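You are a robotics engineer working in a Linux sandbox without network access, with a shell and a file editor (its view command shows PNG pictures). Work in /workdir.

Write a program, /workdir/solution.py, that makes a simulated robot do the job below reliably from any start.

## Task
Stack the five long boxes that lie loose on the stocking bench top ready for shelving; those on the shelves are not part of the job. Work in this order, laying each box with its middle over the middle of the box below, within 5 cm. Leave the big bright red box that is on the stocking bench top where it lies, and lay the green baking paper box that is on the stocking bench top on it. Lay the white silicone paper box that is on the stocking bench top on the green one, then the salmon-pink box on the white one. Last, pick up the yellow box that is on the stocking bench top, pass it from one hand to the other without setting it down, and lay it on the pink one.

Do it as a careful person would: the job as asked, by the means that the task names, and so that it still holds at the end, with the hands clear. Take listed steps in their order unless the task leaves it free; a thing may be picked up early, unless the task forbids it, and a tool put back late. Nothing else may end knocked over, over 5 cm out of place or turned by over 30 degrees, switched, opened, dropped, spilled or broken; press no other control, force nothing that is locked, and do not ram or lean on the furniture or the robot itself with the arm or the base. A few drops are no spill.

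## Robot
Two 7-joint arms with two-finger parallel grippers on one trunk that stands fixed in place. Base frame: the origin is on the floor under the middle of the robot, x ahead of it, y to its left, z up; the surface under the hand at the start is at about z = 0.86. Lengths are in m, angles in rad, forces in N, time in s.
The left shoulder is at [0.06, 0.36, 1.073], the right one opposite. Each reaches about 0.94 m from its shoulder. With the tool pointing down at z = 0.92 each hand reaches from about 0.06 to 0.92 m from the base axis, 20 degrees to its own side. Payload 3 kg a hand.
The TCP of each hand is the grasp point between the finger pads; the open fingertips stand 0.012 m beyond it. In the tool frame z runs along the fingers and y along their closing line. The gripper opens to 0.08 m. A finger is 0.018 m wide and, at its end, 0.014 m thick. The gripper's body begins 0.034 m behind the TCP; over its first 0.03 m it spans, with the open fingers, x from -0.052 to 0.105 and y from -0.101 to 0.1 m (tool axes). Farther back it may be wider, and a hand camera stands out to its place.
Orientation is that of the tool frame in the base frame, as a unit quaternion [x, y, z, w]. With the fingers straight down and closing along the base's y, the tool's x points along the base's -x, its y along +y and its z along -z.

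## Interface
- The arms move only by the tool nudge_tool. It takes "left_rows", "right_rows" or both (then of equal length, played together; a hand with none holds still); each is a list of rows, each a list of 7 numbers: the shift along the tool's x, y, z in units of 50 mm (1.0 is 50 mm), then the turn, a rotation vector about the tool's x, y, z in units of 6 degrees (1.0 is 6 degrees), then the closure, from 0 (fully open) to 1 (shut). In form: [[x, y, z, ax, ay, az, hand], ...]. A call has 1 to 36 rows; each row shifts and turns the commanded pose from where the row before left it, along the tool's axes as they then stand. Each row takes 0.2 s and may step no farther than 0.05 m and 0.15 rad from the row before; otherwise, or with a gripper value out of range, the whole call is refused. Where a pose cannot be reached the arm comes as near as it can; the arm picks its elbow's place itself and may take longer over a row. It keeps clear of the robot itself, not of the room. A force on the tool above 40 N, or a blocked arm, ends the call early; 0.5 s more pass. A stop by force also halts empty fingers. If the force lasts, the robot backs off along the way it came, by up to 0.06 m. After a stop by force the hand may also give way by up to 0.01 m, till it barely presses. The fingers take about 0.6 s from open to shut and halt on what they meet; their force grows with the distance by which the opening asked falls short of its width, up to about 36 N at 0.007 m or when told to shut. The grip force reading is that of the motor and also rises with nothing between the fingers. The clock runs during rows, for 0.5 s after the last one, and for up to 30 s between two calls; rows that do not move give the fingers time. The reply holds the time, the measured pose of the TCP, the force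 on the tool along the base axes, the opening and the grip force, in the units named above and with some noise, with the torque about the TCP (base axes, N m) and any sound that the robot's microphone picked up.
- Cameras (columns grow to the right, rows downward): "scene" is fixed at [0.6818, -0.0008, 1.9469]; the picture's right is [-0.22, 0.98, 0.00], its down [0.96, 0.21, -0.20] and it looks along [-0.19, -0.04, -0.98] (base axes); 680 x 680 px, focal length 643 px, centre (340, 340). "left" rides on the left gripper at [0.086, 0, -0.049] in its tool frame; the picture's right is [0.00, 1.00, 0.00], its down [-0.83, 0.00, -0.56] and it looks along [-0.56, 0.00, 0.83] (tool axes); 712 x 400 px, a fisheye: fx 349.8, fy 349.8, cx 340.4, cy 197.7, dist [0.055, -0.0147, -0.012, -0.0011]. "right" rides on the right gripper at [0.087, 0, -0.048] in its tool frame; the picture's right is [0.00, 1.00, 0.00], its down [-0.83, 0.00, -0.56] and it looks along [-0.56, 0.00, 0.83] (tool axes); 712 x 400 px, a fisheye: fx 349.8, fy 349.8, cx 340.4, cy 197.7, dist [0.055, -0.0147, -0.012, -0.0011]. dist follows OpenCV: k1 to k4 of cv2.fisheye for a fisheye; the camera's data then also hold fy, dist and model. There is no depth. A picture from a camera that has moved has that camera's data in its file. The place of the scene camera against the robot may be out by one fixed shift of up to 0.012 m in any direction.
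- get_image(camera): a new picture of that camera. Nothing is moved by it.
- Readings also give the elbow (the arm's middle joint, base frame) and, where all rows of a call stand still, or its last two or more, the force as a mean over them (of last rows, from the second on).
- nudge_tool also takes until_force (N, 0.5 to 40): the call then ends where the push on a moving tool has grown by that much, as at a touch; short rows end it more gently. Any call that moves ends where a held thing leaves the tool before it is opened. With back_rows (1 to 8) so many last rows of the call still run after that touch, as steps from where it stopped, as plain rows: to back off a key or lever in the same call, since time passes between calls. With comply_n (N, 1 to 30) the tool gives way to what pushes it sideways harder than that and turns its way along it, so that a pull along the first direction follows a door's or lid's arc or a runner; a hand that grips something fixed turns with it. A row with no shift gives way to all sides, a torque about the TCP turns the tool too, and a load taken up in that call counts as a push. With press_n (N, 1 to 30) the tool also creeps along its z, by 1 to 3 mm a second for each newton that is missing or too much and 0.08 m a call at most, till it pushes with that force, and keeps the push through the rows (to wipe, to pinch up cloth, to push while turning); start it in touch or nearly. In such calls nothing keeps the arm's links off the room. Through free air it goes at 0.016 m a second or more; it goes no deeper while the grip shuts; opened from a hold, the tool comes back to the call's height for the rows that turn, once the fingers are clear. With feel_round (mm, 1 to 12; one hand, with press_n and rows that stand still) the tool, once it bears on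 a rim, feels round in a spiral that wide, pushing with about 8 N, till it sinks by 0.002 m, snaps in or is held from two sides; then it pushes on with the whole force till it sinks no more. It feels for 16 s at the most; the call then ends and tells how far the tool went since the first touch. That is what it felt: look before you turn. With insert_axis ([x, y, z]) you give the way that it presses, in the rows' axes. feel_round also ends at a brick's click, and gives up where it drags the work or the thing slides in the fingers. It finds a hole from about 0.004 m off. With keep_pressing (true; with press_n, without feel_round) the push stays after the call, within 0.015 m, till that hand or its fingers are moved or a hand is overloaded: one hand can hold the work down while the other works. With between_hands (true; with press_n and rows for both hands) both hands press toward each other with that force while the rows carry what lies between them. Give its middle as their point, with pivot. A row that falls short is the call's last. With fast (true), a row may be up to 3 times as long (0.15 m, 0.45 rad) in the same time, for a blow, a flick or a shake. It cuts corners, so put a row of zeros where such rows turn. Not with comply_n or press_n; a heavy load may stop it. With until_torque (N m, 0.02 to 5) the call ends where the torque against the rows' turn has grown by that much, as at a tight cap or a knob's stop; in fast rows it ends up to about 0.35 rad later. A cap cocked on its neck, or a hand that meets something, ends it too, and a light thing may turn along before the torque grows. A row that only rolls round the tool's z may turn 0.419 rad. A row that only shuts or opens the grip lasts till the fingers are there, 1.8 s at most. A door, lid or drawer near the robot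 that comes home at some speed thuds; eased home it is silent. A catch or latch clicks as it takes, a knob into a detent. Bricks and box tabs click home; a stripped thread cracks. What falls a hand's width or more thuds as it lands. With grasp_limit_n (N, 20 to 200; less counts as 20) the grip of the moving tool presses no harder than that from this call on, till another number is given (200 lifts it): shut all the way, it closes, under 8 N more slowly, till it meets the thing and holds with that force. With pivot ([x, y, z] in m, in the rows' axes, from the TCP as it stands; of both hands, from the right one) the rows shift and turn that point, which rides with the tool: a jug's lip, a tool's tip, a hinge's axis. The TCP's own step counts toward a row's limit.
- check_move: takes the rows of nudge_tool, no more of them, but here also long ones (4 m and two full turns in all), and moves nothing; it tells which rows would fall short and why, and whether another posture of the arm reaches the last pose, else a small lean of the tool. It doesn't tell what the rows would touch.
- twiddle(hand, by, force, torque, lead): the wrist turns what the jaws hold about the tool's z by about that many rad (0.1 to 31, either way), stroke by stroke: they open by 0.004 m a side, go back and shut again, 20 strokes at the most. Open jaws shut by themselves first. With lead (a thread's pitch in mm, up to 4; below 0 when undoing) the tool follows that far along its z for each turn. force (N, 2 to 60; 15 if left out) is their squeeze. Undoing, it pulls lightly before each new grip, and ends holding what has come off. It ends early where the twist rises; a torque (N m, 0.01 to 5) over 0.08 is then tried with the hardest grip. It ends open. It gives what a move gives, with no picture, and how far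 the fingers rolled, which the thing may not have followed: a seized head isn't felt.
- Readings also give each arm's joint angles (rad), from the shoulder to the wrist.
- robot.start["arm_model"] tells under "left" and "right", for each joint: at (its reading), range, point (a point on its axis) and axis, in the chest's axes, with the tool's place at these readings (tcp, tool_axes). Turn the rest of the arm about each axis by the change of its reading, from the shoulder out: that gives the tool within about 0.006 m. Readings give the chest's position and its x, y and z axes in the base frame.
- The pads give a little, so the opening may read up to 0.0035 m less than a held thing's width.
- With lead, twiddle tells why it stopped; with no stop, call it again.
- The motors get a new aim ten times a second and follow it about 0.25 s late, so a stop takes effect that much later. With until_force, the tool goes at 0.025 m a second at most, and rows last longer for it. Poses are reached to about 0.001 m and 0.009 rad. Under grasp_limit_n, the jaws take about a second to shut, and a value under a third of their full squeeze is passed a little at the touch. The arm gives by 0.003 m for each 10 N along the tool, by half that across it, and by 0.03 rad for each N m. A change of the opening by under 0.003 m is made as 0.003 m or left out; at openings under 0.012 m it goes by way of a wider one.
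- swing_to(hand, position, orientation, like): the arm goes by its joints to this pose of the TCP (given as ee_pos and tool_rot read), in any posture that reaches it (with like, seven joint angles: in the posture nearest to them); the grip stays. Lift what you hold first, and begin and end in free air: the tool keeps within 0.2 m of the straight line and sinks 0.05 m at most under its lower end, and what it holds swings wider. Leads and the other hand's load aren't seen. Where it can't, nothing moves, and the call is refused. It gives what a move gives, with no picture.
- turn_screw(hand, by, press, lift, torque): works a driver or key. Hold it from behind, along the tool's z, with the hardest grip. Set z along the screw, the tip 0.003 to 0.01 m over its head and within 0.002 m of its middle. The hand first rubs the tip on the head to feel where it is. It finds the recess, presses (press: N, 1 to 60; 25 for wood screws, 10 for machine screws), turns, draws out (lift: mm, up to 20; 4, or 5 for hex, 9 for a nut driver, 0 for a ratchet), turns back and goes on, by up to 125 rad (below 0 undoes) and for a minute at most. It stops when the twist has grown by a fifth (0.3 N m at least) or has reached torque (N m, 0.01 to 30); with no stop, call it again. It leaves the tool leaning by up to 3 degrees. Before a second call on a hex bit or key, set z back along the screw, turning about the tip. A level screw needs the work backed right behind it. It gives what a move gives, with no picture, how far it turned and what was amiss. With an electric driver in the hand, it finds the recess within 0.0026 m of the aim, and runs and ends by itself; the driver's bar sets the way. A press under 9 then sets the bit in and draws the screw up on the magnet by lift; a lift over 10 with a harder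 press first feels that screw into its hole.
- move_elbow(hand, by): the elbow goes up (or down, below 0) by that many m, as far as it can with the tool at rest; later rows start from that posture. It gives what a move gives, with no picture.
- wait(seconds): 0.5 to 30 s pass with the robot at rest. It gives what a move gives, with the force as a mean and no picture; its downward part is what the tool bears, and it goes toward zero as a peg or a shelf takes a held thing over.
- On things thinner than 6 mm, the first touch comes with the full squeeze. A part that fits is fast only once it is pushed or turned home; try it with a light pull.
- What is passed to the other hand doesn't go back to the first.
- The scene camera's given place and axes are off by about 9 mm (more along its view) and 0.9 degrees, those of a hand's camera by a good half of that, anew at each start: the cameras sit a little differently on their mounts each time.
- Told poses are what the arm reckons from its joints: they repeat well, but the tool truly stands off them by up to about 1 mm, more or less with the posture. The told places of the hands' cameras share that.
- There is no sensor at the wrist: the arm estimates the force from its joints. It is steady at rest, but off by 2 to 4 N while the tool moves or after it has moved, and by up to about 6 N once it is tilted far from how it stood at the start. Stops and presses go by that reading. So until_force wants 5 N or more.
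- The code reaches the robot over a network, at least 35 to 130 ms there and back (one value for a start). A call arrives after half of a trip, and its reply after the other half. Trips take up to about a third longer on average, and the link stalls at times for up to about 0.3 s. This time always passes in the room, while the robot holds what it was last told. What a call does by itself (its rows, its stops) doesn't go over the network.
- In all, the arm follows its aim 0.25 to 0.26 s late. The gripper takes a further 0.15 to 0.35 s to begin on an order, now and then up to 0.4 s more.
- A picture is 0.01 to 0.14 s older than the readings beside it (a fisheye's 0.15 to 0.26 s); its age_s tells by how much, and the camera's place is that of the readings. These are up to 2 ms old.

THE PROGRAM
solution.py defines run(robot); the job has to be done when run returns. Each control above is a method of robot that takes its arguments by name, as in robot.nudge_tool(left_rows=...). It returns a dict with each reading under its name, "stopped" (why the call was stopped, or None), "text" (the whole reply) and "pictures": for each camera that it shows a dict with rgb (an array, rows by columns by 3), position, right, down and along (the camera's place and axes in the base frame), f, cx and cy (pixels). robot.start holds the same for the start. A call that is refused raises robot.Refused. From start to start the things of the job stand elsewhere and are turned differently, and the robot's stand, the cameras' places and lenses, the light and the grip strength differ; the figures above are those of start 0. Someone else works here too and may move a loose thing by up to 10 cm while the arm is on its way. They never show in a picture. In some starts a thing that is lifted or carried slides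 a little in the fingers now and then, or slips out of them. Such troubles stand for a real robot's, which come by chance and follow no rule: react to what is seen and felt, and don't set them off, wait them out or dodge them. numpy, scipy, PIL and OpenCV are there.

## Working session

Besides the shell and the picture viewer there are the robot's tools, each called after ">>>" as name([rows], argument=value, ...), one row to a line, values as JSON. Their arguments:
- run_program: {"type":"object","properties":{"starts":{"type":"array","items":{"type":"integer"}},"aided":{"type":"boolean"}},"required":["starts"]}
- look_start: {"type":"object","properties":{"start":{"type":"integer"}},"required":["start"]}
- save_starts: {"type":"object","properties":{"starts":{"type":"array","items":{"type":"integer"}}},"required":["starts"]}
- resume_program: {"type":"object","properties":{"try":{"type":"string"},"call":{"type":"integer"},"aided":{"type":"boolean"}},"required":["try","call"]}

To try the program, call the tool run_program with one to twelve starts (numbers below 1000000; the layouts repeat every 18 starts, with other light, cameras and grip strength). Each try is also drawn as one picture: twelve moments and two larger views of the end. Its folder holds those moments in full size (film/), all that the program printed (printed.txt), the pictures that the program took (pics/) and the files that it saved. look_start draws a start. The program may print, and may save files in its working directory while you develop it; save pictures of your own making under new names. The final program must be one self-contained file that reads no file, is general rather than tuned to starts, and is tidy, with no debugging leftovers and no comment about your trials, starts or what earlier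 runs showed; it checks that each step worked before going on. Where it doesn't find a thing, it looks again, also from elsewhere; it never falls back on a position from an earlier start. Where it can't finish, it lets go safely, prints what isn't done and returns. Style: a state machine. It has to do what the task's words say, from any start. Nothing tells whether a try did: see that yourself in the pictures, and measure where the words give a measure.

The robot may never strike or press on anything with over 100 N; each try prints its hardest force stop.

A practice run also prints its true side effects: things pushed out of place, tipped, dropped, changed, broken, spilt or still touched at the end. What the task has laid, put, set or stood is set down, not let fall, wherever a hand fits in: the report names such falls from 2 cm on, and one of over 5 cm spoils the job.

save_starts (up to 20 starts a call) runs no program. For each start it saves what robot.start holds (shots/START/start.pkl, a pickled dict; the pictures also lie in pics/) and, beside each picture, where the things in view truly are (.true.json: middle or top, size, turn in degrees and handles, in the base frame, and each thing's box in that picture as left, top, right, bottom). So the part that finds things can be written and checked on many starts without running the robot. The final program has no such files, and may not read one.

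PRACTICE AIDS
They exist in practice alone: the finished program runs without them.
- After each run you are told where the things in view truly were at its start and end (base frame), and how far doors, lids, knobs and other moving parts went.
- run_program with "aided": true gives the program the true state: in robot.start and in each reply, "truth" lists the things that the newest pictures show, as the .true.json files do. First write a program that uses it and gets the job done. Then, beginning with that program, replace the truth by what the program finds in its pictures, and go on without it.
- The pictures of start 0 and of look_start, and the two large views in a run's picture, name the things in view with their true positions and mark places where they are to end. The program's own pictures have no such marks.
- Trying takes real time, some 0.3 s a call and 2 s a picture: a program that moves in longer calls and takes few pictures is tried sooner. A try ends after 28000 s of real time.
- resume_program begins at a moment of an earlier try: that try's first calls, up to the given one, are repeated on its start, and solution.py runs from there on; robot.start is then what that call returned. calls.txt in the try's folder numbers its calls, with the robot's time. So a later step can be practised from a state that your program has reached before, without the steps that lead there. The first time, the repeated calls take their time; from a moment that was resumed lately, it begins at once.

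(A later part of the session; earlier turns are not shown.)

View /workdir/runs/048_start413/film.png

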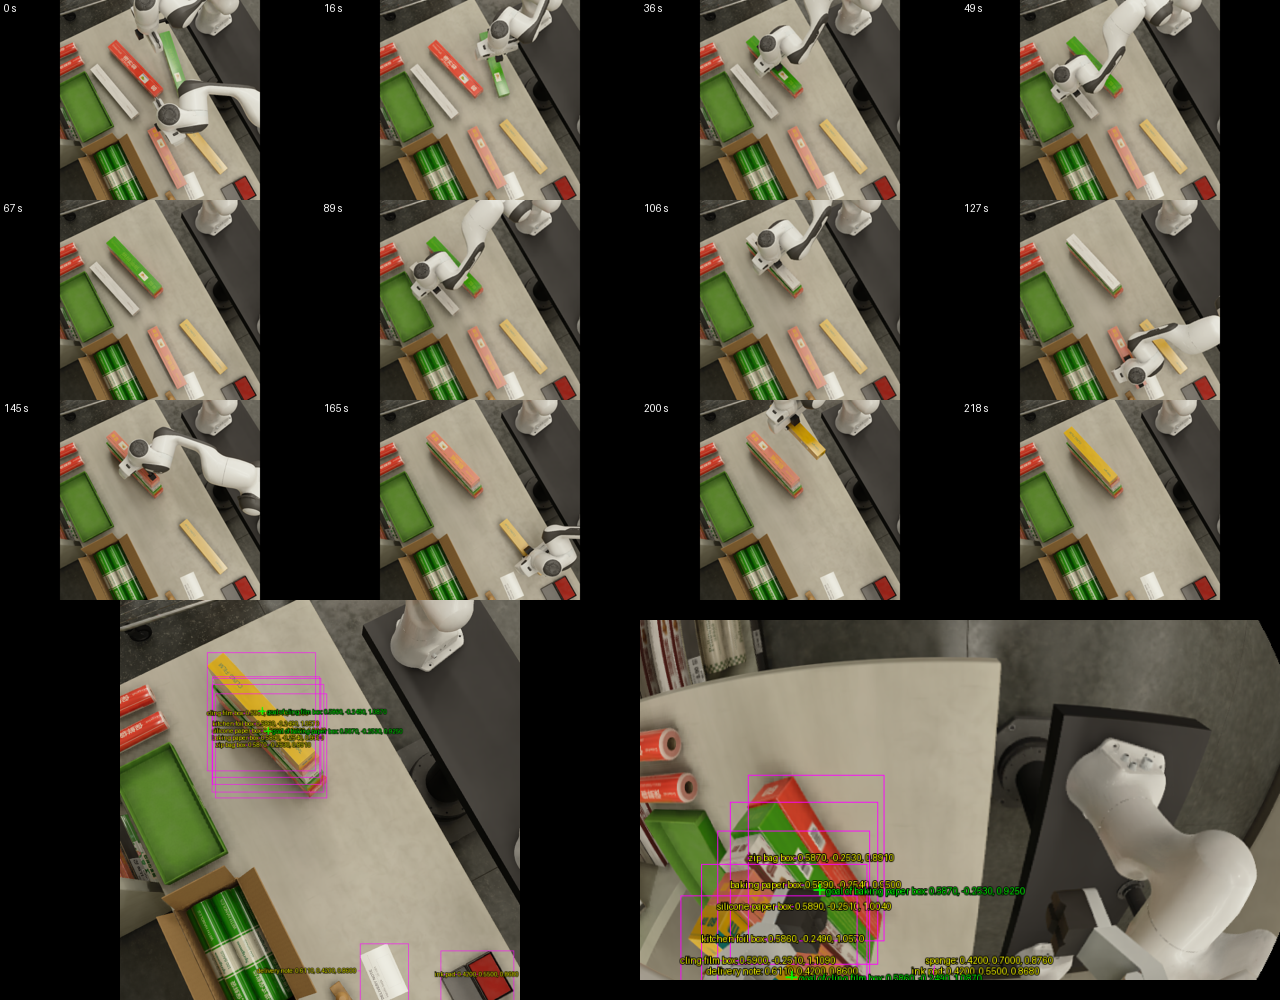

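>>> run_program(starts=[1424,1425,1426,1427,1428,1429,1430,1431,1432,1433,1434,1435])

```text
start 1424: the program ran to its end; ended at 425 s after 224 calls; force stops 0; side effects: none; picture: runs/049_start1424/film.png
truly, at the start (base frame, m): baking paper box middle [0.528, 0.048, 0.889], turned 3.0 degrees; zip bag box middle [0.591, -0.198, 0.891], turned 102.0 degrees; silicone paper box middle [0.78, -0.118, 0.885], turned -88.0 degrees; kitchen foil box middle [0.705, 0.28, 0.888], turned -90.0 degrees; cling film box middle [0.509, 0.205, 0.885], turned -29.0 degrees; front carton flap middle [0.844, 0.255, 1.007], turned to 128.0 degrees (shut 0.0, open 150.0); delivery note middle [0.66, 0.47, 0.86], turned -94.0 degrees; rubber stamp middle [0.78, 0.465, 0.899], turned -82.0 degrees
truly, at the end (base frame, m): baking paper box middle [0.591, -0.198, 0.951], turned -78.0 degrees; zip bag box middle [0.591, -0.198, 0.891], turned 102.0 degrees; silicone paper box middle [0.59, -0.197, 1.004], turned -78.0 degrees; kitchen foil box middle [0.589, -0.194, 1.057], turned -78.0 degrees; cling film box middle [0.588, -0.196, 1.109], turned 102.0 degrees; ink pad middle [0.47, 0.6, 0.868], turned -90.0 degrees; sponge middle [0.47, 0.75, 0.876]
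truly, parts that move: front carton flap turns from 0 (shut) to 150 (open) degrees: 128 at the start, 128 to 128 on the way, 128 at the end; right carton flap turns from 0 (shut) to 150 (open) degrees: 112 at the start, 112 to 112 on the way, 112 at the end; left carton flap turns from 0 (shut) to 150 (open) degrees: 108 at the start, 108 to 108 on the way, 108 at the end; clear key slides from 0 (shut) to 4 (open) mm: -0 at the start, -0 to -0 on the way, -0 at the end; back carton flap turns from 0 (shut) to 150 (open) degrees: 102 at the start, 102 to 102 on the way, 102 at the end; station power switch turns from -12 (shut) to 12 (open) degrees: 12 at the start, 12 to 12 on the way, 12 at the end; print key slides from 0 (shut) to 4 (open) mm: -0 at the start, -0 to -0 on the way, -0 at the end; top bench drawer slides from 0 (shut) to 400 (open) mm: 0 at the start, 0 to 0 on the way, 0 at the end
Setback in aim: the right hand did not get there: stopped in row 8 (right hand): the held thing left the tool; the commanded pose is now the measured one
Setback in aim: the right hand did not get there: stopped in row 4 (right hand): the held thing left the tool; the commanded pose is now the measured one
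Setback in lay: the right hand did not get there: stopped in row 8 (right hand): the held thing left the tool; the commanded pose is now the measured one
Setback in grasp: the yellow box sat badly in the fingers
The five boxes are stacked.

start 1425: the program ran to its end; ended at 283 s after 161 calls; force stops 0; side effects: none; picture: runs/049_start1425/film.png
truly, at the start (base frame, m): baking paper box middle [0.487, -0.232, 0.889], turned -66.0 degrees; zip bag box middle [0.684, -0.181, 0.891], turned 88.0 degrees; silicone paper box middle [0.79, -0.2, 0.885], turned -90.0 degrees; kitchen foil box middle [0.755, 0.18, 0.888], turned -90.0 degrees; cling film box middle [0.499, 0.217, 0.885], turned 107.0 degrees; front carton flap middle [0.894, 0.155, 1.007], turned to 128.0 degrees (shut 0.0, open 150.0); delivery note middle [0.71, 0.37, 0.86], turned -94.0 degrees; rubber stamp middle [0.83, 0.365, 0.899], turned -82.0 degrees; handle bag roll middle [0.979, 0.157, 0.935], turned -90.0 degrees; handle bag roll middle [0.952, 0.157, 0.89], turned -90.0 degrees; right carton flap middle [1.005, -0.019, 1.01], turned to 112.0 degrees (shut 0.0, open 150.0)
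truly, at the end (base frame, m): baking paper box middle [0.687, -0.181, 0.95], turned -92.0 degrees; zip bag box middle [0.684, -0.181, 0.891], turned 88.0 degrees; silicone paper box middle [0.688, -0.182, 1.004], turned -93.0 degrees; kitchen foil box middle [0.689, -0.182, 1.057], turned -93.0 degrees; cling film box middle [0.69, -0.181, 1.109], turned 87.0 degrees; sponge middle [0.52, 0.65, 0.876]; ink pad middle [0.52, 0.5, 0.868], turned -90.0 degrees
truly, parts that move: front carton flap turns from 0 (shut) to 150 (open) degrees: 128 at the start, 128 to 128 on the way, 128 at the end; right carton flap turns from 0 (shut) to 150 (open) degrees: 112 at the start, 112 to 112 on the way, 112 at the end; right cupboard door turns from 0 (shut) to 105 (open) degrees: 0 at the start, 0 to 0 on the way, 0 at the end; left carton flap turns from 0 (shut) to 150 (open) degrees: 108 at the start, 108 to 108 on the way, 108 at the end; clear key slides from 0 (shut) to 4 (open) mm: -0 at the start, -0 to -0 on the way, -0 at the end; top bench drawer slides from 0 (shut) to 400 (open) mm: 0 at the start, 0 to 0 on the way, 0 at the end; middle bench drawer slides from 0 (shut) to 400 (open) mm: 0 at the start, 0 to 0 on the way, 0 at the end
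Setback in aim: the right hand did not get there: stopped in row 5 (right hand): the held thing left the tool; the commanded pose is now the measured one
The five boxes are stacked.

start 1426: the program ran to its end; ended at 169 s after 105 calls; force stops 0; side effects: none; picture: runs/049_start1426/film.png
truly, at the start (base frame, m): baking paper box middle [0.506, -0.39, 0.889], turned -89.0 degrees; zip bag box middle [0.672, -0.485, 0.891], turned 98.0 degrees; silicone paper box middle [0.8, -0.183, 0.885], turned -88.0 degrees; kitchen foil box middle [0.705, 0.08, 0.888], turned -90.0 degrees; cling film box middle [0.413, 0.172, 0.885], turned -95.0 degrees; front carton flap middle [0.844, 0.055, 1.007], turned to 128.0 degrees (shut 0.0, open 150.0); delivery note middle [0.66, 0.27, 0.86], turned -94.0 degrees; rubber stamp middle [0.78, 0.265, 0.899], turned -82.0 degrees; handle bag roll middle [0.902, 0.057, 0.89], turned -90.0 degrees; handle bag roll middle [0.929, 0.057, 0.935], turned -90.0 degrees
truly, at the end (base frame, m): baking paper box middle [0.673, -0.484, 0.95], turned -82.0 degrees; zip bag box middle [0.672, -0.485, 0.891], turned 98.0 degrees; silicone paper box middle [0.672, -0.483, 1.004], turned -82.0 degrees; kitchen foil box middle [0.67, -0.48, 1.056], turned -82.0 degrees; cling film box middle [0.668, -0.478, 1.109], turned -82.0 degrees; sponge middle [0.47, 0.55, 0.876]; ink pad middle [0.47, 0.4, 0.868], turned -90.0 degrees
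truly, parts that move: front carton flap turns from 0 (shut) to 150 (open) degrees: 128 at the start, 128 to 128 on the way, 128 at the end; right carton flap turns from 0 (shut) to 150 (open) degrees: 112 at the start, 112 to 112 on the way, 112 at the end; back carton flap turns from 0 (shut) to 150 (open) degrees: 102 at the start, 102 to 102 on the way, 102 at the end; left carton flap turns from 0 (shut) to 150 (open) degrees: 108 at the start, 108 to 108 on the way, 108 at the end; clear key slides from 0 (shut) to 4 (open) mm: -0 at the start, -0 to -0 on the way, -0 at the end
The five boxes are stacked.

start 1427: the program ran to its end; ended at 173 s after 105 calls; force stops 0; side effects: none; picture: runs/049_start1427/film.png
truly, at the start (base frame, m): baking paper box middle [0.447, -0.324, 0.889], turned 110.0 degrees; zip bag box middle [0.593, -0.29, 0.891], turned -90.0 degrees; silicone paper box middle [0.759, -0.269, 0.885], turned 89.0 degrees; kitchen foil box middle [0.705, 0.08, 0.888], turned -90.0 degrees; cling film box middle [0.498, 0.028, 0.885], turned -40.0 degrees
truly, at the end (base frame, m): baking paper box middle [0.594, -0.29, 0.951], turned 90.0 degrees; zip bag box middle [0.593, -0.29, 0.891], turned -90.0 degrees; silicone paper box middle [0.593, -0.291, 1.004], turned 90.0 degrees; kitchen foil box middle [0.592, -0.29, 1.057], turned -90.0 degrees; cling film box middle [0.592, -0.288, 1.109], turned -90.0 degrees; sponge middle [0.47, 0.55, 0.876]; ink pad middle [0.47, 0.4, 0.868], turned -90.0 degrees
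truly, parts that move: right carton flap turns from 0 (shut) to 150 (open) degrees: 112 at the start, 112 to 112 on the way, 112 at the end; front carton flap turns from 0 (shut) to 150 (open) degrees: 128 at the start, 128 to 128 on the way, 128 at the end; left carton flap turns from 0 (shut) to 150 (open) degrees: 108 at the start, 108 to 108 on the way, 108 at the end; clear key slides from 0 (shut) to 4 (open) mm: -0 at the start, -0 to -0 on the way, -0 at the end; top bench drawer slides from 0 (shut) to 400 (open) mm: 0 at the start, 0 to 0 on the way, 0 at the end; print key slides from 0 (shut) to 4 (open) mm: -0 at the start, -0 to -0 on the way, -0 at the end
The five boxes are stacked.

start 1428: the program ran to its end; ended at 204 s after 125 calls; force stops 0; side effects: none; picture: runs/049_start1428/film.png
truly, at the start (base frame, m): baking paper box middle [0.437, -0.3, 0.889], turned 86.0 degrees; zip bag box middle [0.643, -0.29, 0.891], turned -90.0 degrees; silicone paper box middle [0.81, -0.329, 0.885], turned -105.0 degrees; kitchen foil box middle [0.755, 0.08, 0.888], turned -90.0 degrees; cling film box middle [0.531, 0.171, 0.885], turned -73.0 degrees; front carton flap middle [0.894, 0.055, 1.007], turned to 128.0 degrees (shut 0.0, open 150.0); delivery note middle [0.71, 0.27, 0.86], turned -94.0 degrees; rubber stamp middle [0.83, 0.265, 0.899], turned -82.0 degrees; ink pad middle [0.52, 0.4, 0.868], turned -90.0 degrees
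truly, at the end (base frame, m): baking paper box middle [0.644, -0.29, 0.951], turned 90.0 degrees; zip bag box middle [0.643, -0.29, 0.891], turned -90.0 degrees; silicone paper box middle [0.644, -0.29, 1.004], turned -90.0 degrees; kitchen foil box middle [0.643, -0.289, 1.057], turned -90.0 degrees; cling film box middle [0.645, -0.291, 1.109], turned -90.0 degrees; sponge middle [0.52, 0.55, 0.876]; ink pad middle [0.52, 0.4, 0.868], turned -90.0 degrees
truly, parts that move: front carton flap turns from 0 (shut) to 150 (open) degrees: 128 at the start, 128 to 128 on the way, 128 at the end; right cupboard door turns from 0 (shut) to 105 (open) degrees: 0 at the start, 0 to 0 on the way, 0 at the end; right carton flap turns from 0 (shut) to 150 (open) degrees: 112 at the start, 112 to 112 on the way, 112 at the end; back carton flap turns from 0 (shut) to 150 (open) degrees: 102 at the start, 102 to 102 on the way, 102 at the end; left carton flap turns from 0 (shut) to 150 (open) degrees: 108 at the start, 108 to 108 on the way, 108 at the end; clear key slides from 0 (shut) to 4 (open) mm: -0 at the start, -0 to -0 on the way, -0 at the end; station power switch turns from -12 (shut) to 12 (open) degrees: 12 at the start, 12 to 12 on the way, 12 at the end; top bench drawer slides from 0 (shut) to 400 (open) mm: 0 at the start, 0 to 0 on the way, 0 at the end
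Setback in aim: the right hand did not get there: stopped in row 9 (right hand): the held thing left the tool; the commanded pose is now the measured one
The five boxes are stacked.

start 1429: the program ran to its end; ended at 204 s after 122 calls; force stops 0; side effects: none; picture: runs/049_start1429/film.png
truly, at the start (base frame, m): baking paper box middle [0.397, -0.354, 0.889], turned -89.0 degrees; zip bag box middle [0.543, -0.29, 0.891], turned -90.0 degrees; silicone paper box middle [0.645, -0.387, 0.885], turned 101.0 degrees; kitchen foil box middle [0.655, 0.08, 0.888], turned -90.0 degrees; cling film box middle [0.444, 0.012, 0.885], turned -178.0 degrees; front carton flap middle [0.794, 0.055, 1.007], turned to 128.0 degrees (shut 0.0, open 150.0); handle bag roll middle [0.879, 0.057, 0.935], turned -90.0 degrees; handle bag roll middle [0.852, 0.057, 0.89], turned -90.0 degrees; right carton flap middle [0.905, -0.119, 1.01], turned to 112.0 degrees (shut 0.0, open 150.0); delivery note middle [0.61, 0.27, 0.86], turned -94.0 degrees; rubber stamp middle [0.73, 0.265, 0.899], turned -82.0 degrees; open carton middle [0.905, 0.055, 0.916], turned -90.0 degrees; handle bag roll middle [0.931, 0.055, 0.935], turned -90.0 degrees; left carton flap middle [0.905, 0.226, 1.011], turned to 108.0 degrees (shut 0.0, open 150.0); back carton flap middle [1.0, 0.055, 1.016], turned to 102.0 degrees (shut 0.0, open 150.0)
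truly, at the end (base frame, m): baking paper box middle [0.542, -0.29, 0.951], turned -90.0 degrees; zip bag box middle [0.543, -0.29, 0.891], turned -90.0 degrees; silicone paper box middle [0.542, -0.291, 1.004], turned 90.0 degrees; kitchen foil box middle [0.542, -0.291, 1.057], turned -90.0 degrees; cling film box middle [0.542, -0.292, 1.109], turned -90.0 degrees; sponge middle [0.42, 0.55, 0.876]; ink pad middle [0.42, 0.4, 0.868], turned -90.0 degrees; kitchen scale middle [0.655, 0.605, 0.869], turned 0.0 degrees
truly, parts that move: front carton flap turns from 0 (shut) to 150 (open) degrees: 128 at the start, 128 to 128 on the way, 128 at the end; right carton flap turns from 0 (shut) to 150 (open) degrees: 112 at the start, 112 to 112 on the way, 112 at the end; left carton flap turns from 0 (shut) to 150 (open) degrees: 108 at the start, 108 to 108 on the way, 108 at the end; back carton flap turns from 0 (shut) to 150 (open) degrees: 102 at the start, 102 to 102 on the way, 102 at the end; clear key slides from 0 (shut) to 4 (open) mm: -0 at the start, -0 to -0 on the way, -0 at the end; print key slides from 0 (shut) to 4 (open) mm: -0 at the start, -0 to -0 on the way, -0 at the end
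The five boxes are stacked.

start 1430: the program ran to its end; ended at 215 s after 126 calls; force stops 0; side effects: none; picture: runs/049_start1430/film.png
truly, at the start (base frame, m): baking paper box middle [0.454, -0.048, 0.889], turned -96.0 degrees; zip bag box middle [0.659, -0.098, 0.891], turned -109.0 degrees; silicone paper box middle [0.824, -0.125, 0.885], turned 102.0 degrees; kitchen foil box middle [0.755, 0.28, 0.888], turned -90.0 degrees; cling film box middle [0.477, 0.332, 0.885], turned -69.0 degrees; display tray middle [1.015, -0.15, 0.88], turned -89.0 degrees
truly, at the end (base frame, m): baking paper box middle [0.66, -0.1, 0.95], turned -109.0 degrees; zip bag box middle [0.659, -0.098, 0.891], turned -109.0 degrees; silicone paper box middle [0.661, -0.101, 1.004], turned 71.0 degrees; kitchen foil box middle [0.662, -0.099, 1.056], turned -108.0 degrees; cling film box middle [0.665, -0.099, 1.109], turned -108.0 degrees; ink pad middle [0.52, 0.6, 0.868], turned -90.0 degrees; sponge middle [0.52, 0.75, 0.876]
truly, parts that move: right cupboard door turns from 0 (shut) to 105 (open) degrees: 0 at the start, 0 to 0 on the way, 0 at the end; right carton flap turns from 0 (shut) to 150 (open) degrees: 112 at the start, 112 to 112 on the way, 112 at the end; front carton flap turns from 0 (shut) to 150 (open) degrees: 128 at the start, 128 to 128 on the way, 128 at the end; left carton flap turns from 0 (shut) to 150 (open) degrees: 108 at the start, 108 to 108 on the way, 108 at the end; clear key slides from 0 (shut) to 4 (open) mm: -0 at the start, -0 to -0 on the way, -0 at the end; top bench drawer slides from 0 (shut) to 400 (open) mm: 0 at the start, 0 to 0 on the way, 0 at the end
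Setback in pass: the left hand did not get there: stopped in row 6 (left hand): the held thing left the tool; the commanded pose is now the measured one
The five boxes are stacked.

start 1431: the program ran to its end; ended at 176 s after 105 calls; force stops 0; side effects: none; picture: runs/049_start1431/film.png
truly, at the start (base frame, m): baking paper box middle [0.434, -0.414, 0.889], turned 84.0 degrees; zip bag box middle [0.551, -0.31, 0.891], turned -94.0 degrees; silicone paper box middle [0.736, -0.342, 0.885], turned -92.0 degrees; kitchen foil box middle [0.755, 0.08, 0.888], turned -90.0 degrees; cling film box middle [0.504, 0.144, 0.885], turned -82.0 degrees; front carton flap middle [0.894, 0.055, 1.007], turned to 128.0 degrees (shut 0.0, open 150.0); delivery note middle [0.71, 0.27, 0.86], turned -94.0 degrees; handle bag roll middle [0.952, 0.057, 0.89], turned -90.0 degrees; handle bag roll middle [0.979, 0.057, 0.935], turned -90.0 degrees; right carton flap middle [1.005, -0.119, 1.01], turned to 112.0 degrees (shut 0.0, open 150.0); rubber stamp middle [0.83, 0.265, 0.899], turned -82.0 degrees; open carton middle [1.005, 0.055, 0.916], turned -90.0 degrees
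truly, at the end (base frame, m): baking paper box middle [0.552, -0.311, 0.951], turned 86.0 degrees; zip bag box middle [0.551, -0.31, 0.891], turned -94.0 degrees; silicone paper box middle [0.551, -0.31, 1.004], turned -94.0 degrees; kitchen foil box middle [0.548, -0.308, 1.057], turned -94.0 degrees; cling film box middle [0.548, -0.306, 1.109], turned -94.0 degrees; sponge middle [0.52, 0.55, 0.876]; ink pad middle [0.52, 0.4, 0.868], turned -90.0 degrees
truly, parts that move: front carton flap turns from 0 (shut) to 150 (open) degrees: 128 at the start, 128 to 128 on the way, 128 at the end; right carton flap turns from 0 (shut) to 150 (open) degrees: 112 at the start, 112 to 112 on the way, 112 at the end; right cupboard door turns from 0 (shut) to 105 (open) degrees: 0 at the start, 0 to 0 on the way, 0 at the end; left carton flap turns from 0 (shut) to 150 (open) degrees: 108 at the start, 108 to 108 on the way, 108 at the end; clear key slides from 0 (shut) to 4 (open) mm: -0 at the start, -0 to -0 on the way, -0 at the end; top bench drawer slides from 0 (shut) to 400 (open) mm: 0 at the start, 0 to 0 on the way, 0 at the end; print key slides from 0 (shut) to 4 (open) mm: -0 at the start, -0 to -0 on the way, -0 at the end; station power switch turns from -12 (shut) to 12 (open) degrees: 12 at the start, 12 to 12 on the way, 12 at the end
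The five boxes are stacked.

start 1432: the program ran to its end; ended at 298 s after 169 calls; force stops 0; side effects: none; picture: runs/049_start1432/film.png
truly, at the start (base frame, m): baking paper box middle [0.469, -0.142, 0.889], turned -102.0 degrees; zip bag box middle [0.603, -0.129, 0.891], turned -91.0 degrees; silicone paper box middle [0.782, -0.199, 0.885], turned 77.0 degrees; kitchen foil box middle [0.755, 0.23, 0.888], turned -90.0 degrees; cling film box middle [0.518, 0.291, 0.885], turned 45.0 degrees; front carton flap middle [0.894, 0.205, 1.007], turned to 128.0 degrees (shut 0.0, open 150.0); delivery note middle [0.71, 0.42, 0.86], turned -94.0 degrees
truly, at the end (base frame, m): baking paper box middle [0.603, -0.129, 0.95], turned -92.0 degrees; zip bag box middle [0.603, -0.129, 0.891], turned -91.0 degrees; silicone paper box middle [0.601, -0.128, 1.004], turned 88.0 degrees; kitchen foil box middle [0.601, -0.128, 1.057], turned -92.0 degrees; cling film box middle [0.602, -0.126, 1.109], turned 88.0 degrees; ink pad middle [0.52, 0.55, 0.868], turned -90.0 degrees; sponge middle [0.52, 0.7, 0.876]
truly, parts that move: front carton flap turns from 0 (shut) to 150 (open) degrees: 128 at the start, 128 to 128.1 on the way, 128.1 at the end; right cupboard door turns from 0 (shut) to 105 (open) degrees: 0 at the start, 0 to 0 on the way, 0 at the end; right carton flap turns from 0 (shut) to 150 (open) degrees: 112 at the start, 112 to 112 on the way, 112 at the end; left carton flap turns from 0 (shut) to 150 (open) degrees: 108 at the start, 108 to 108 on the way, 108 at the end; clear key slides from 0 (shut) to 4 (open) mm: -0 at the start, -0 to -0 on the way, -0 at the end; back carton flap turns from 0 (shut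) to 150 (open) degrees: 102 at the start, 102 to 102 on the way, 102 at the end; print key slides from 0 (shut) to 4 (open) mm: -0 at the start, -0 to -0 on the way, -0 at the end; station power switch turns from -12 (shut) to 12 (open) degrees: 12 at the start, 12 to 12 on the way, 12 at the end
Setback in aim: the left hand did not get there: stopped in row 7 (left hand): the held thing left the tool; the commanded pose is now the measured one
Setback in aim: the left hand did not get there: stopped in row 6 (left hand): the held thing left the tool; the commanded pose is now the measured one
Setback in aim: the left hand did not get there: stopped in row 18 (left hand): the held thing left the tool; the commanded pose is now the measured one
The five boxes are stacked.

start 1433: the program ran to its end; ended at 222 s after 129 calls; force stops 0; side effects: none; picture: runs/049_start1433/film.png
truly, at the start (base frame, m): baking paper box middle [0.364, -0.094, 0.889], turned 102.0 degrees; zip bag box middle [0.543, -0.09, 0.891], turned -90.0 degrees; silicone paper box middle [0.697, -0.067, 0.885], turned -95.0 degrees; kitchen foil box middle [0.655, 0.28, 0.888], turned -90.0 degrees; cling film box middle [0.464, 0.343, 0.885], turned -72.0 degrees; front carton flap middle [0.794, 0.255, 1.007], turned to 128.0 degrees (shut 0.0, open 150.0); delivery note middle [0.61, 0.47, 0.86], turned -94.0 degrees; rubber stamp middle [0.73, 0.465, 0.899], turned -82.0 degrees; handle bag roll middle [0.879, 0.257, 0.935], turned -90.0 degrees; handle bag roll middle [0.852, 0.257, 0.89], turned -90.0 degrees; right carton flap middle [0.905, 0.081, 1.01], turned to 112.0 degrees (shut 0.0, open 150.0); left carton flap middle [0.905, 0.426, 1.011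], turned to 108.0 degrees (shut 0.0, open 150.0); open carton middle [0.905, 0.255, 0.916], turned -90.0 degrees; handle bag roll middle [0.931, 0.255, 0.935], turned -90.0 degrees
truly, at the end (base frame, m): baking paper box middle [0.543, -0.09, 0.951], turned 90.0 degrees; zip bag box middle [0.543, -0.09, 0.891], turned -90.0 degrees; silicone paper box middle [0.542, -0.09, 1.004], turned -90.0 degrees; kitchen foil box middle [0.543, -0.09, 1.057], turned -90.0 degrees; cling film box middle [0.544, -0.09, 1.109], turned -90.0 degrees; ink pad middle [0.42, 0.6, 0.868], turned -90.0 degrees; sponge middle [0.42, 0.75, 0.876]; delivery note middle [0.612, 0.47, 0.86], turned -94.0 degrees
truly, parts that move: front carton flap turns from 0 (shut) to 150 (open) degrees: 128 at the start, 128 to 128 on the way, 128 at the end; right carton flap turns from 0 (shut) to 150 (open) degrees: 112 at the start, 112 to 112 on the way, 112 at the end; left carton flap turns from 0 (shut) to 150 (open) degrees: 108 at the start, 108 to 108 on the way, 108 at the end; clear key slides from 0 (shut) to 4 (open) mm: -0 at the start, -0 to -0 on the way, -0 at the end; print key slides from 0 (shut) to 4 (open) mm: -0 at the start, -0 to -0 on the way, -0 at the end; kitchen scale tare button slides from 0 (shut) to 2 (open) mm: -0 at the start, -0 to -0 on the way, -0 at the end
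Setback in lay: the right hand did not get there: stopped in row 6 (right hand): the held thing left the tool; the commanded pose is now the measured one
The five boxes are stacked.

start 1434: the program ran to its end; ended at 227 s after 138 calls; force stops 0; side effects: none; picture: runs/049_start1434/film.png
truly, at the start (base frame, m): baking paper box middle [0.407, -0.368, 0.889], turned 73.0 degrees; zip bag box middle [0.543, -0.29, 0.891], turned -90.0 degrees; silicone paper box middle [0.726, -0.367, 0.885], turned -85.0 degrees; kitchen foil box middle [0.655, 0.08, 0.888], turned -90.0 degrees; cling film box middle [0.434, 0.182, 0.885], turned 48.0 degrees; front carton flap middle [0.794, 0.055, 1.007], turned to 128.0 degrees (shut 0.0, open 150.0); right carton flap middle [0.905, -0.119, 1.01], turned to 112.0 degrees (shut 0.0, open 150.0); handle bag roll middle [0.879, 0.057, 0.935], turned -90.0 degrees; handle bag roll middle [0.852, 0.057, 0.89], turned -90.0 degrees; open carton middle [0.905, 0.055, 0.916], turned -90.0 degrees; handle bag roll middle [0.931, 0.055, 0.935], turned -90.0 degrees; handle bag roll middle [0.905, 0.055, 0.89], turned -90.0 degrees; rubber stamp middle [0.73, 0.265, 0.899], turned -82.0 degrees; delivery note middle [0.61, 0.27, 0.86], turned -94.0 degrees; left carton flap middle [0.905, 0.226, 1.011], turned to 108.0 degrees (shut 0.0, open 150.0); back carton flap middle [1.0, 0.055, 1.016], turned to 102.0 degrees (shut 0.0, open 150.0)
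truly, at the end (base frame, m): baking paper box middle [0.542, -0.291, 0.95], turned 90.0 degrees; zip bag box middle [0.543, -0.29, 0.891], turned -90.0 degrees; silicone paper box middle [0.54, -0.292, 1.004], turned -90.0 degrees; kitchen foil box middle [0.539, -0.295, 1.057], turned -90.0 degrees; cling film box middle [0.537, -0.299, 1.109], turned 90.0 degrees; sponge middle [0.42, 0.55, 0.876]; ink pad middle [0.42, 0.4, 0.868], turned -90.0 degrees; kitchen scale middle [0.655, 0.605, 0.869], turned 0.0 degrees
truly, parts that move: front carton flap turns from 0 (shut) to 150 (open) degrees: 128 at the start, 128 to 128 on the way, 128 at the end; right carton flap turns from 0 (shut) to 150 (open) degrees: 112 at the start, 112 to 112 on the way, 112 at the end; left carton flap turns from 0 (shut) to 150 (open) degrees: 108 at the start, 108 to 108 on the way, 108 at the end; back carton flap turns from 0 (shut) to 150 (open) degrees: 102 at the start, 102 to 102 on the way, 102 at the end; clear key slides from 0 (shut) to 4 (open) mm: -0 at the start, -0 to -0 on the way, -0 at the end; print key slides from 0 (shut) to 4 (open) mm: -0 at the start, -0 to -0 on the way, -0 at the end; kitchen scale tare button slides from 0 (shut) to 2 (open) mm: -0 at the start, -0 to -0 on the way, -0 at the end; station power switch turns from -12 (shut) to 12 (open) degrees: 12 at the start, 12 to 12 on the way, 12 at the end
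Setback in lay: the right hand did not get there: stopped in row 8 (right hand): the held thing left the tool; the commanded pose is now the measured one
The five boxes are stacked.

start 1435: the program ran to its end; ended at 175 s after 105 calls; force stops 0; side effects: none; picture: runs/049_start1435/film.png
truly, at the start (base frame, m): baking paper box middle [0.51, -0.288, 0.889], turned -71.0 degrees; zip bag box middle [0.643, -0.14, 0.891], turned -90.0 degrees; silicone paper box middle [0.802, -0.197, 0.885], turned -117.0 degrees; kitchen foil box middle [0.755, 0.23, 0.888], turned -90.0 degrees; cling film box middle [0.59, 0.307, 0.885], turned -76.0 degrees; front carton flap middle [0.894, 0.205, 1.007], turned to 128.0 degrees (shut 0.0, open 150.0); delivery note middle [0.71, 0.42, 0.86], turned -94.0 degrees; rubber stamp middle [0.83, 0.415, 0.899], turned -82.0 degrees; handle bag roll middle [0.979, 0.207, 0.935], turned -90.0 degrees; handle bag roll middle [0.952, 0.207, 0.89], turned -90.0 degrees; left carton flap middle [1.005, 0.376, 1.011], turned to 108.0 degrees (shut 0.0, open 150.0); open carton middle [1.005, 0.205, 0.916], turned -90.0 degrees; right carton flap middle [1.005, 0.031, 1.01], turned to 112.0 degrees (shut 0.0, open 150.0); handle bag roll middle [1.031, 0.205, 0.935], turned -90.0 degrees; clear key middle [0.893, 0.504, 0.901], slid to -0.0 (shut 0.0, open 0.004); ink pad middle [0.52, 0.55, 0.868], turned -90.0 degrees
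truly, at the end (base frame, m): baking paper box middle [0.643, -0.14, 0.95], turned -90.0 degrees; zip bag box middle [0.643, -0.14, 0.891], turned -90.0 degrees; silicone paper box middle [0.643, -0.139, 1.004], turned -90.0 degrees; kitchen foil box middle [0.643, -0.138, 1.057], turned -90.0 degrees; cling film box middle [0.643, -0.14, 1.109], turned -90.0 degrees; ink pad middle [0.52, 0.55, 0.868], turned -90.0 degrees; sponge middle [0.52, 0.7, 0.876]
truly, parts that move: front carton flap turns from 0 (shut) to 150 (open) degrees: 128 at the start, 128 to 128 on the way, 128 at the end; left carton flap turns from 0 (shut) to 150 (open) degrees: 108 at the start, 108 to 108 on the way, 108 at the end; right carton flap turns from 0 (shut) to 150 (open) degrees: 112 at the start, 112 to 112 on the way, 112 at the end; clear key slides from 0 (shut) to 4 (open) mm: -0 at the start, -0 to -0 on the way, -0 at the end; right cupboard door turns from 0 (shut) to 105 (open) degrees: 0 at the start, 0 to 0 on the way, 0 at the end; station power switch turns from -12 (shut) to 12 (open) degrees: 12 at the start, 12 to 12 on the way, 12 at the end; print key slides from 0 (shut) to 4 (open) mm: -0 at the start, -0 to -0 on the way, -0 at the end
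The five boxes are stacked.
```

View /workdir/runs/049_start1430/film.png

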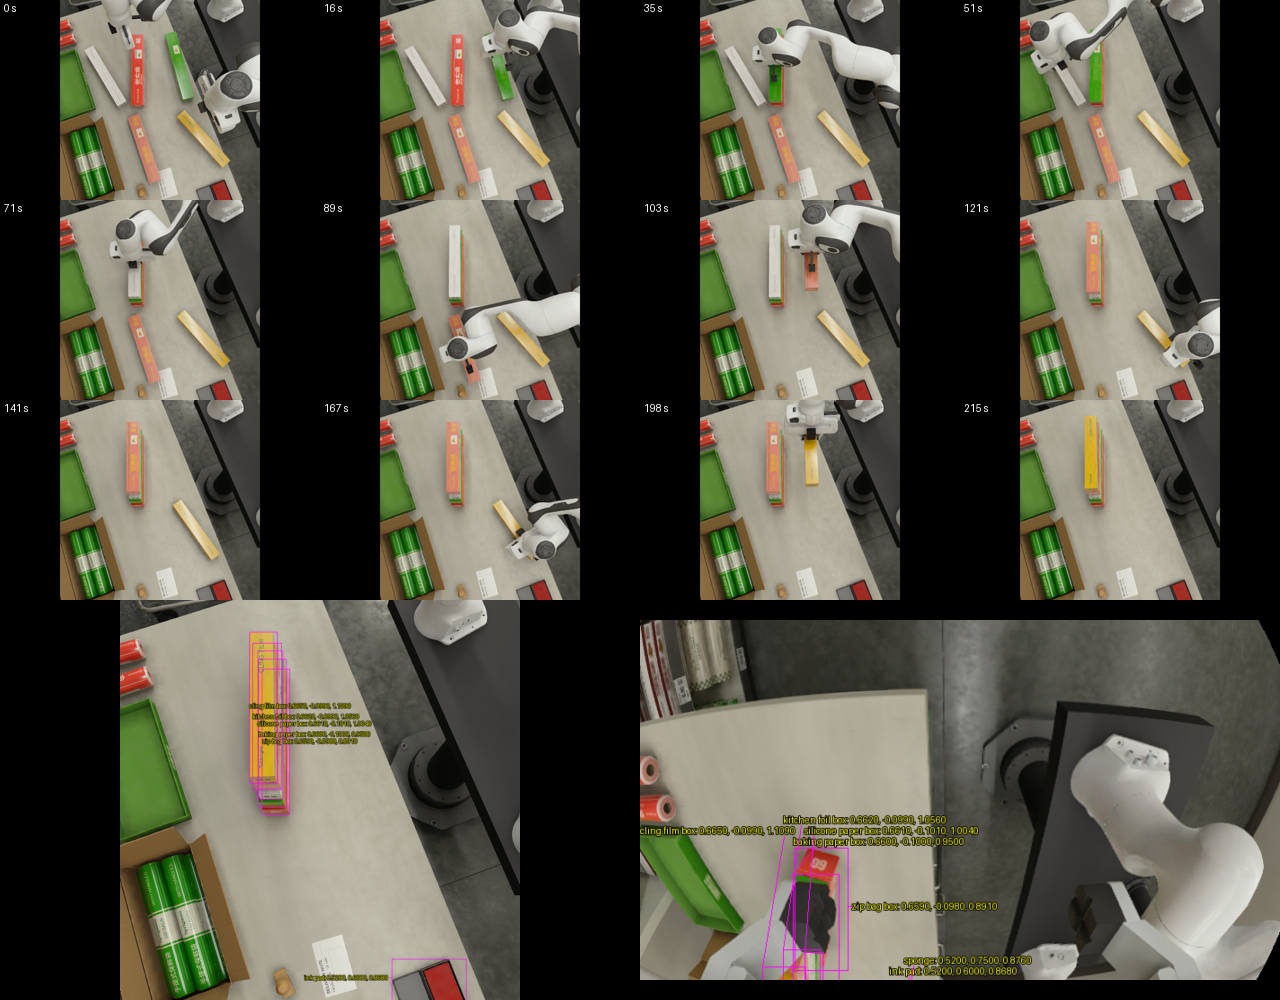

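View /workdir/runs/049_start1424/film.png

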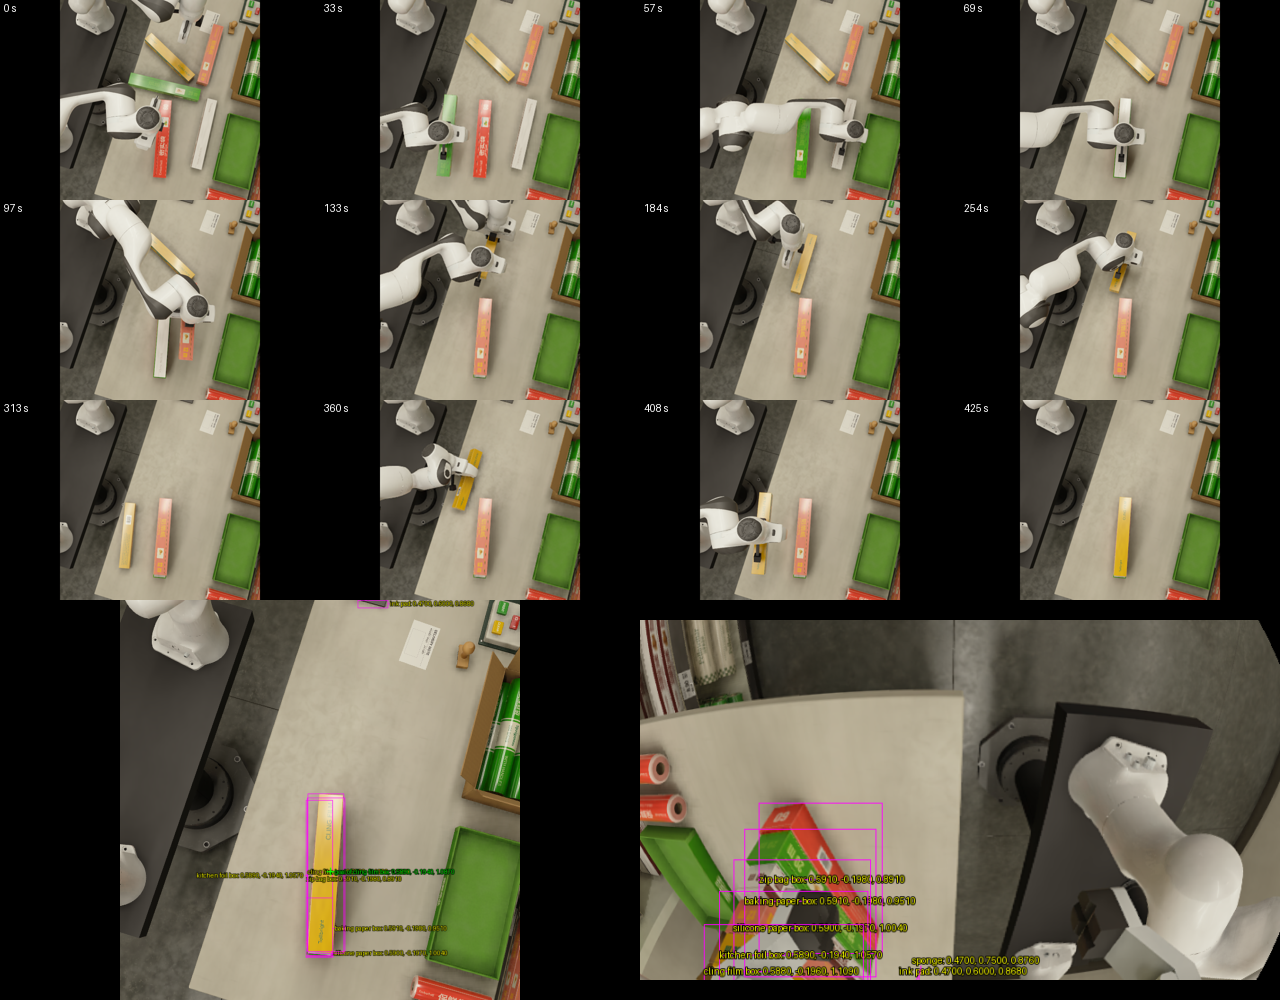

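```bash
cd /workdir && ls runs/049_start1430 && sed -n 70,130p runs/049_start1430/calls.txt | cut -c1-200; ls src; wc -l src/*
```

```text
calls.txt
film
film.png
pics
printed.txt
solution.py
70 116.7 s get_image
71 121.1 s nudge_tool
72 121.1 s get_image
73 124.2 s nudge_tool
74 124.2 s get_image
75 127.4 s nudge_tool
76 130.0 s nudge_tool
77 131.7 s nudge_tool
78 131.8 s get_image
79 131.9 s get_image
80 134.2 s nudge_tool
81 135.7 s nudge_tool
82 137.5 s nudge_tool
83 140.7 s nudge_tool
84 140.7 s get_image
85 144.4 s nudge_tool
86 144.5 s get_image
87 148.2 s nudge_tool
88 148.3 s get_image
89 154.3 s nudge_tool
90 154.4 s get_image
91 158.0 s nudge_tool
92 158.1 s get_image
93 160.8 s nudge_tool
94 160.8 s get_image
95 164.0 s nudge_tool
96 166.7 s nudge_tool
97 168.4 s nudge_tool
98 168.5 s get_image
99 168.6 s get_image
100 171.0 s nudge_tool
101 171.9 s nudge_tool
102 176.3 s nudge_tool
103 176.4 s get_image
104 178.4 s nudge_tool
105 182.1 s nudge_tool
106 183.6 s nudge_tool
107 186.1 s nudge_tool
108 187.1 s nudge_tool
109 188.9 s nudge_tool
110 190.5 s nudge_tool
111 190.5 s get_image
112 193.5 s nudge_tool
113 197.6 s nudge_tool
114 197.6 s get_image
115 197.7 s get_image
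116 201.1 s nudge_tool
117 201.2 s get_image
118 203.6 s nudge_tool
119 206.3 s nudge_tool
120 206.3 s get_image
121 207.8 s nudge_tool
122 209.6 s nudge_tool
123 211.4 s nudge_tool
124 211.4 s get_image
125 215.3 s nudge_tool
126 215.3 s get_image
a_head.py
b_vision.py
c_body.py
d_plan.py
e_job.py
z_dev.py
   165 src/a_head.py
   465 src/b_vision.py
   227 src/c_body.py
   473 src/d_plan.py
   570 src/e_job.py
   129 src/z_dev.py
  2029 total
```

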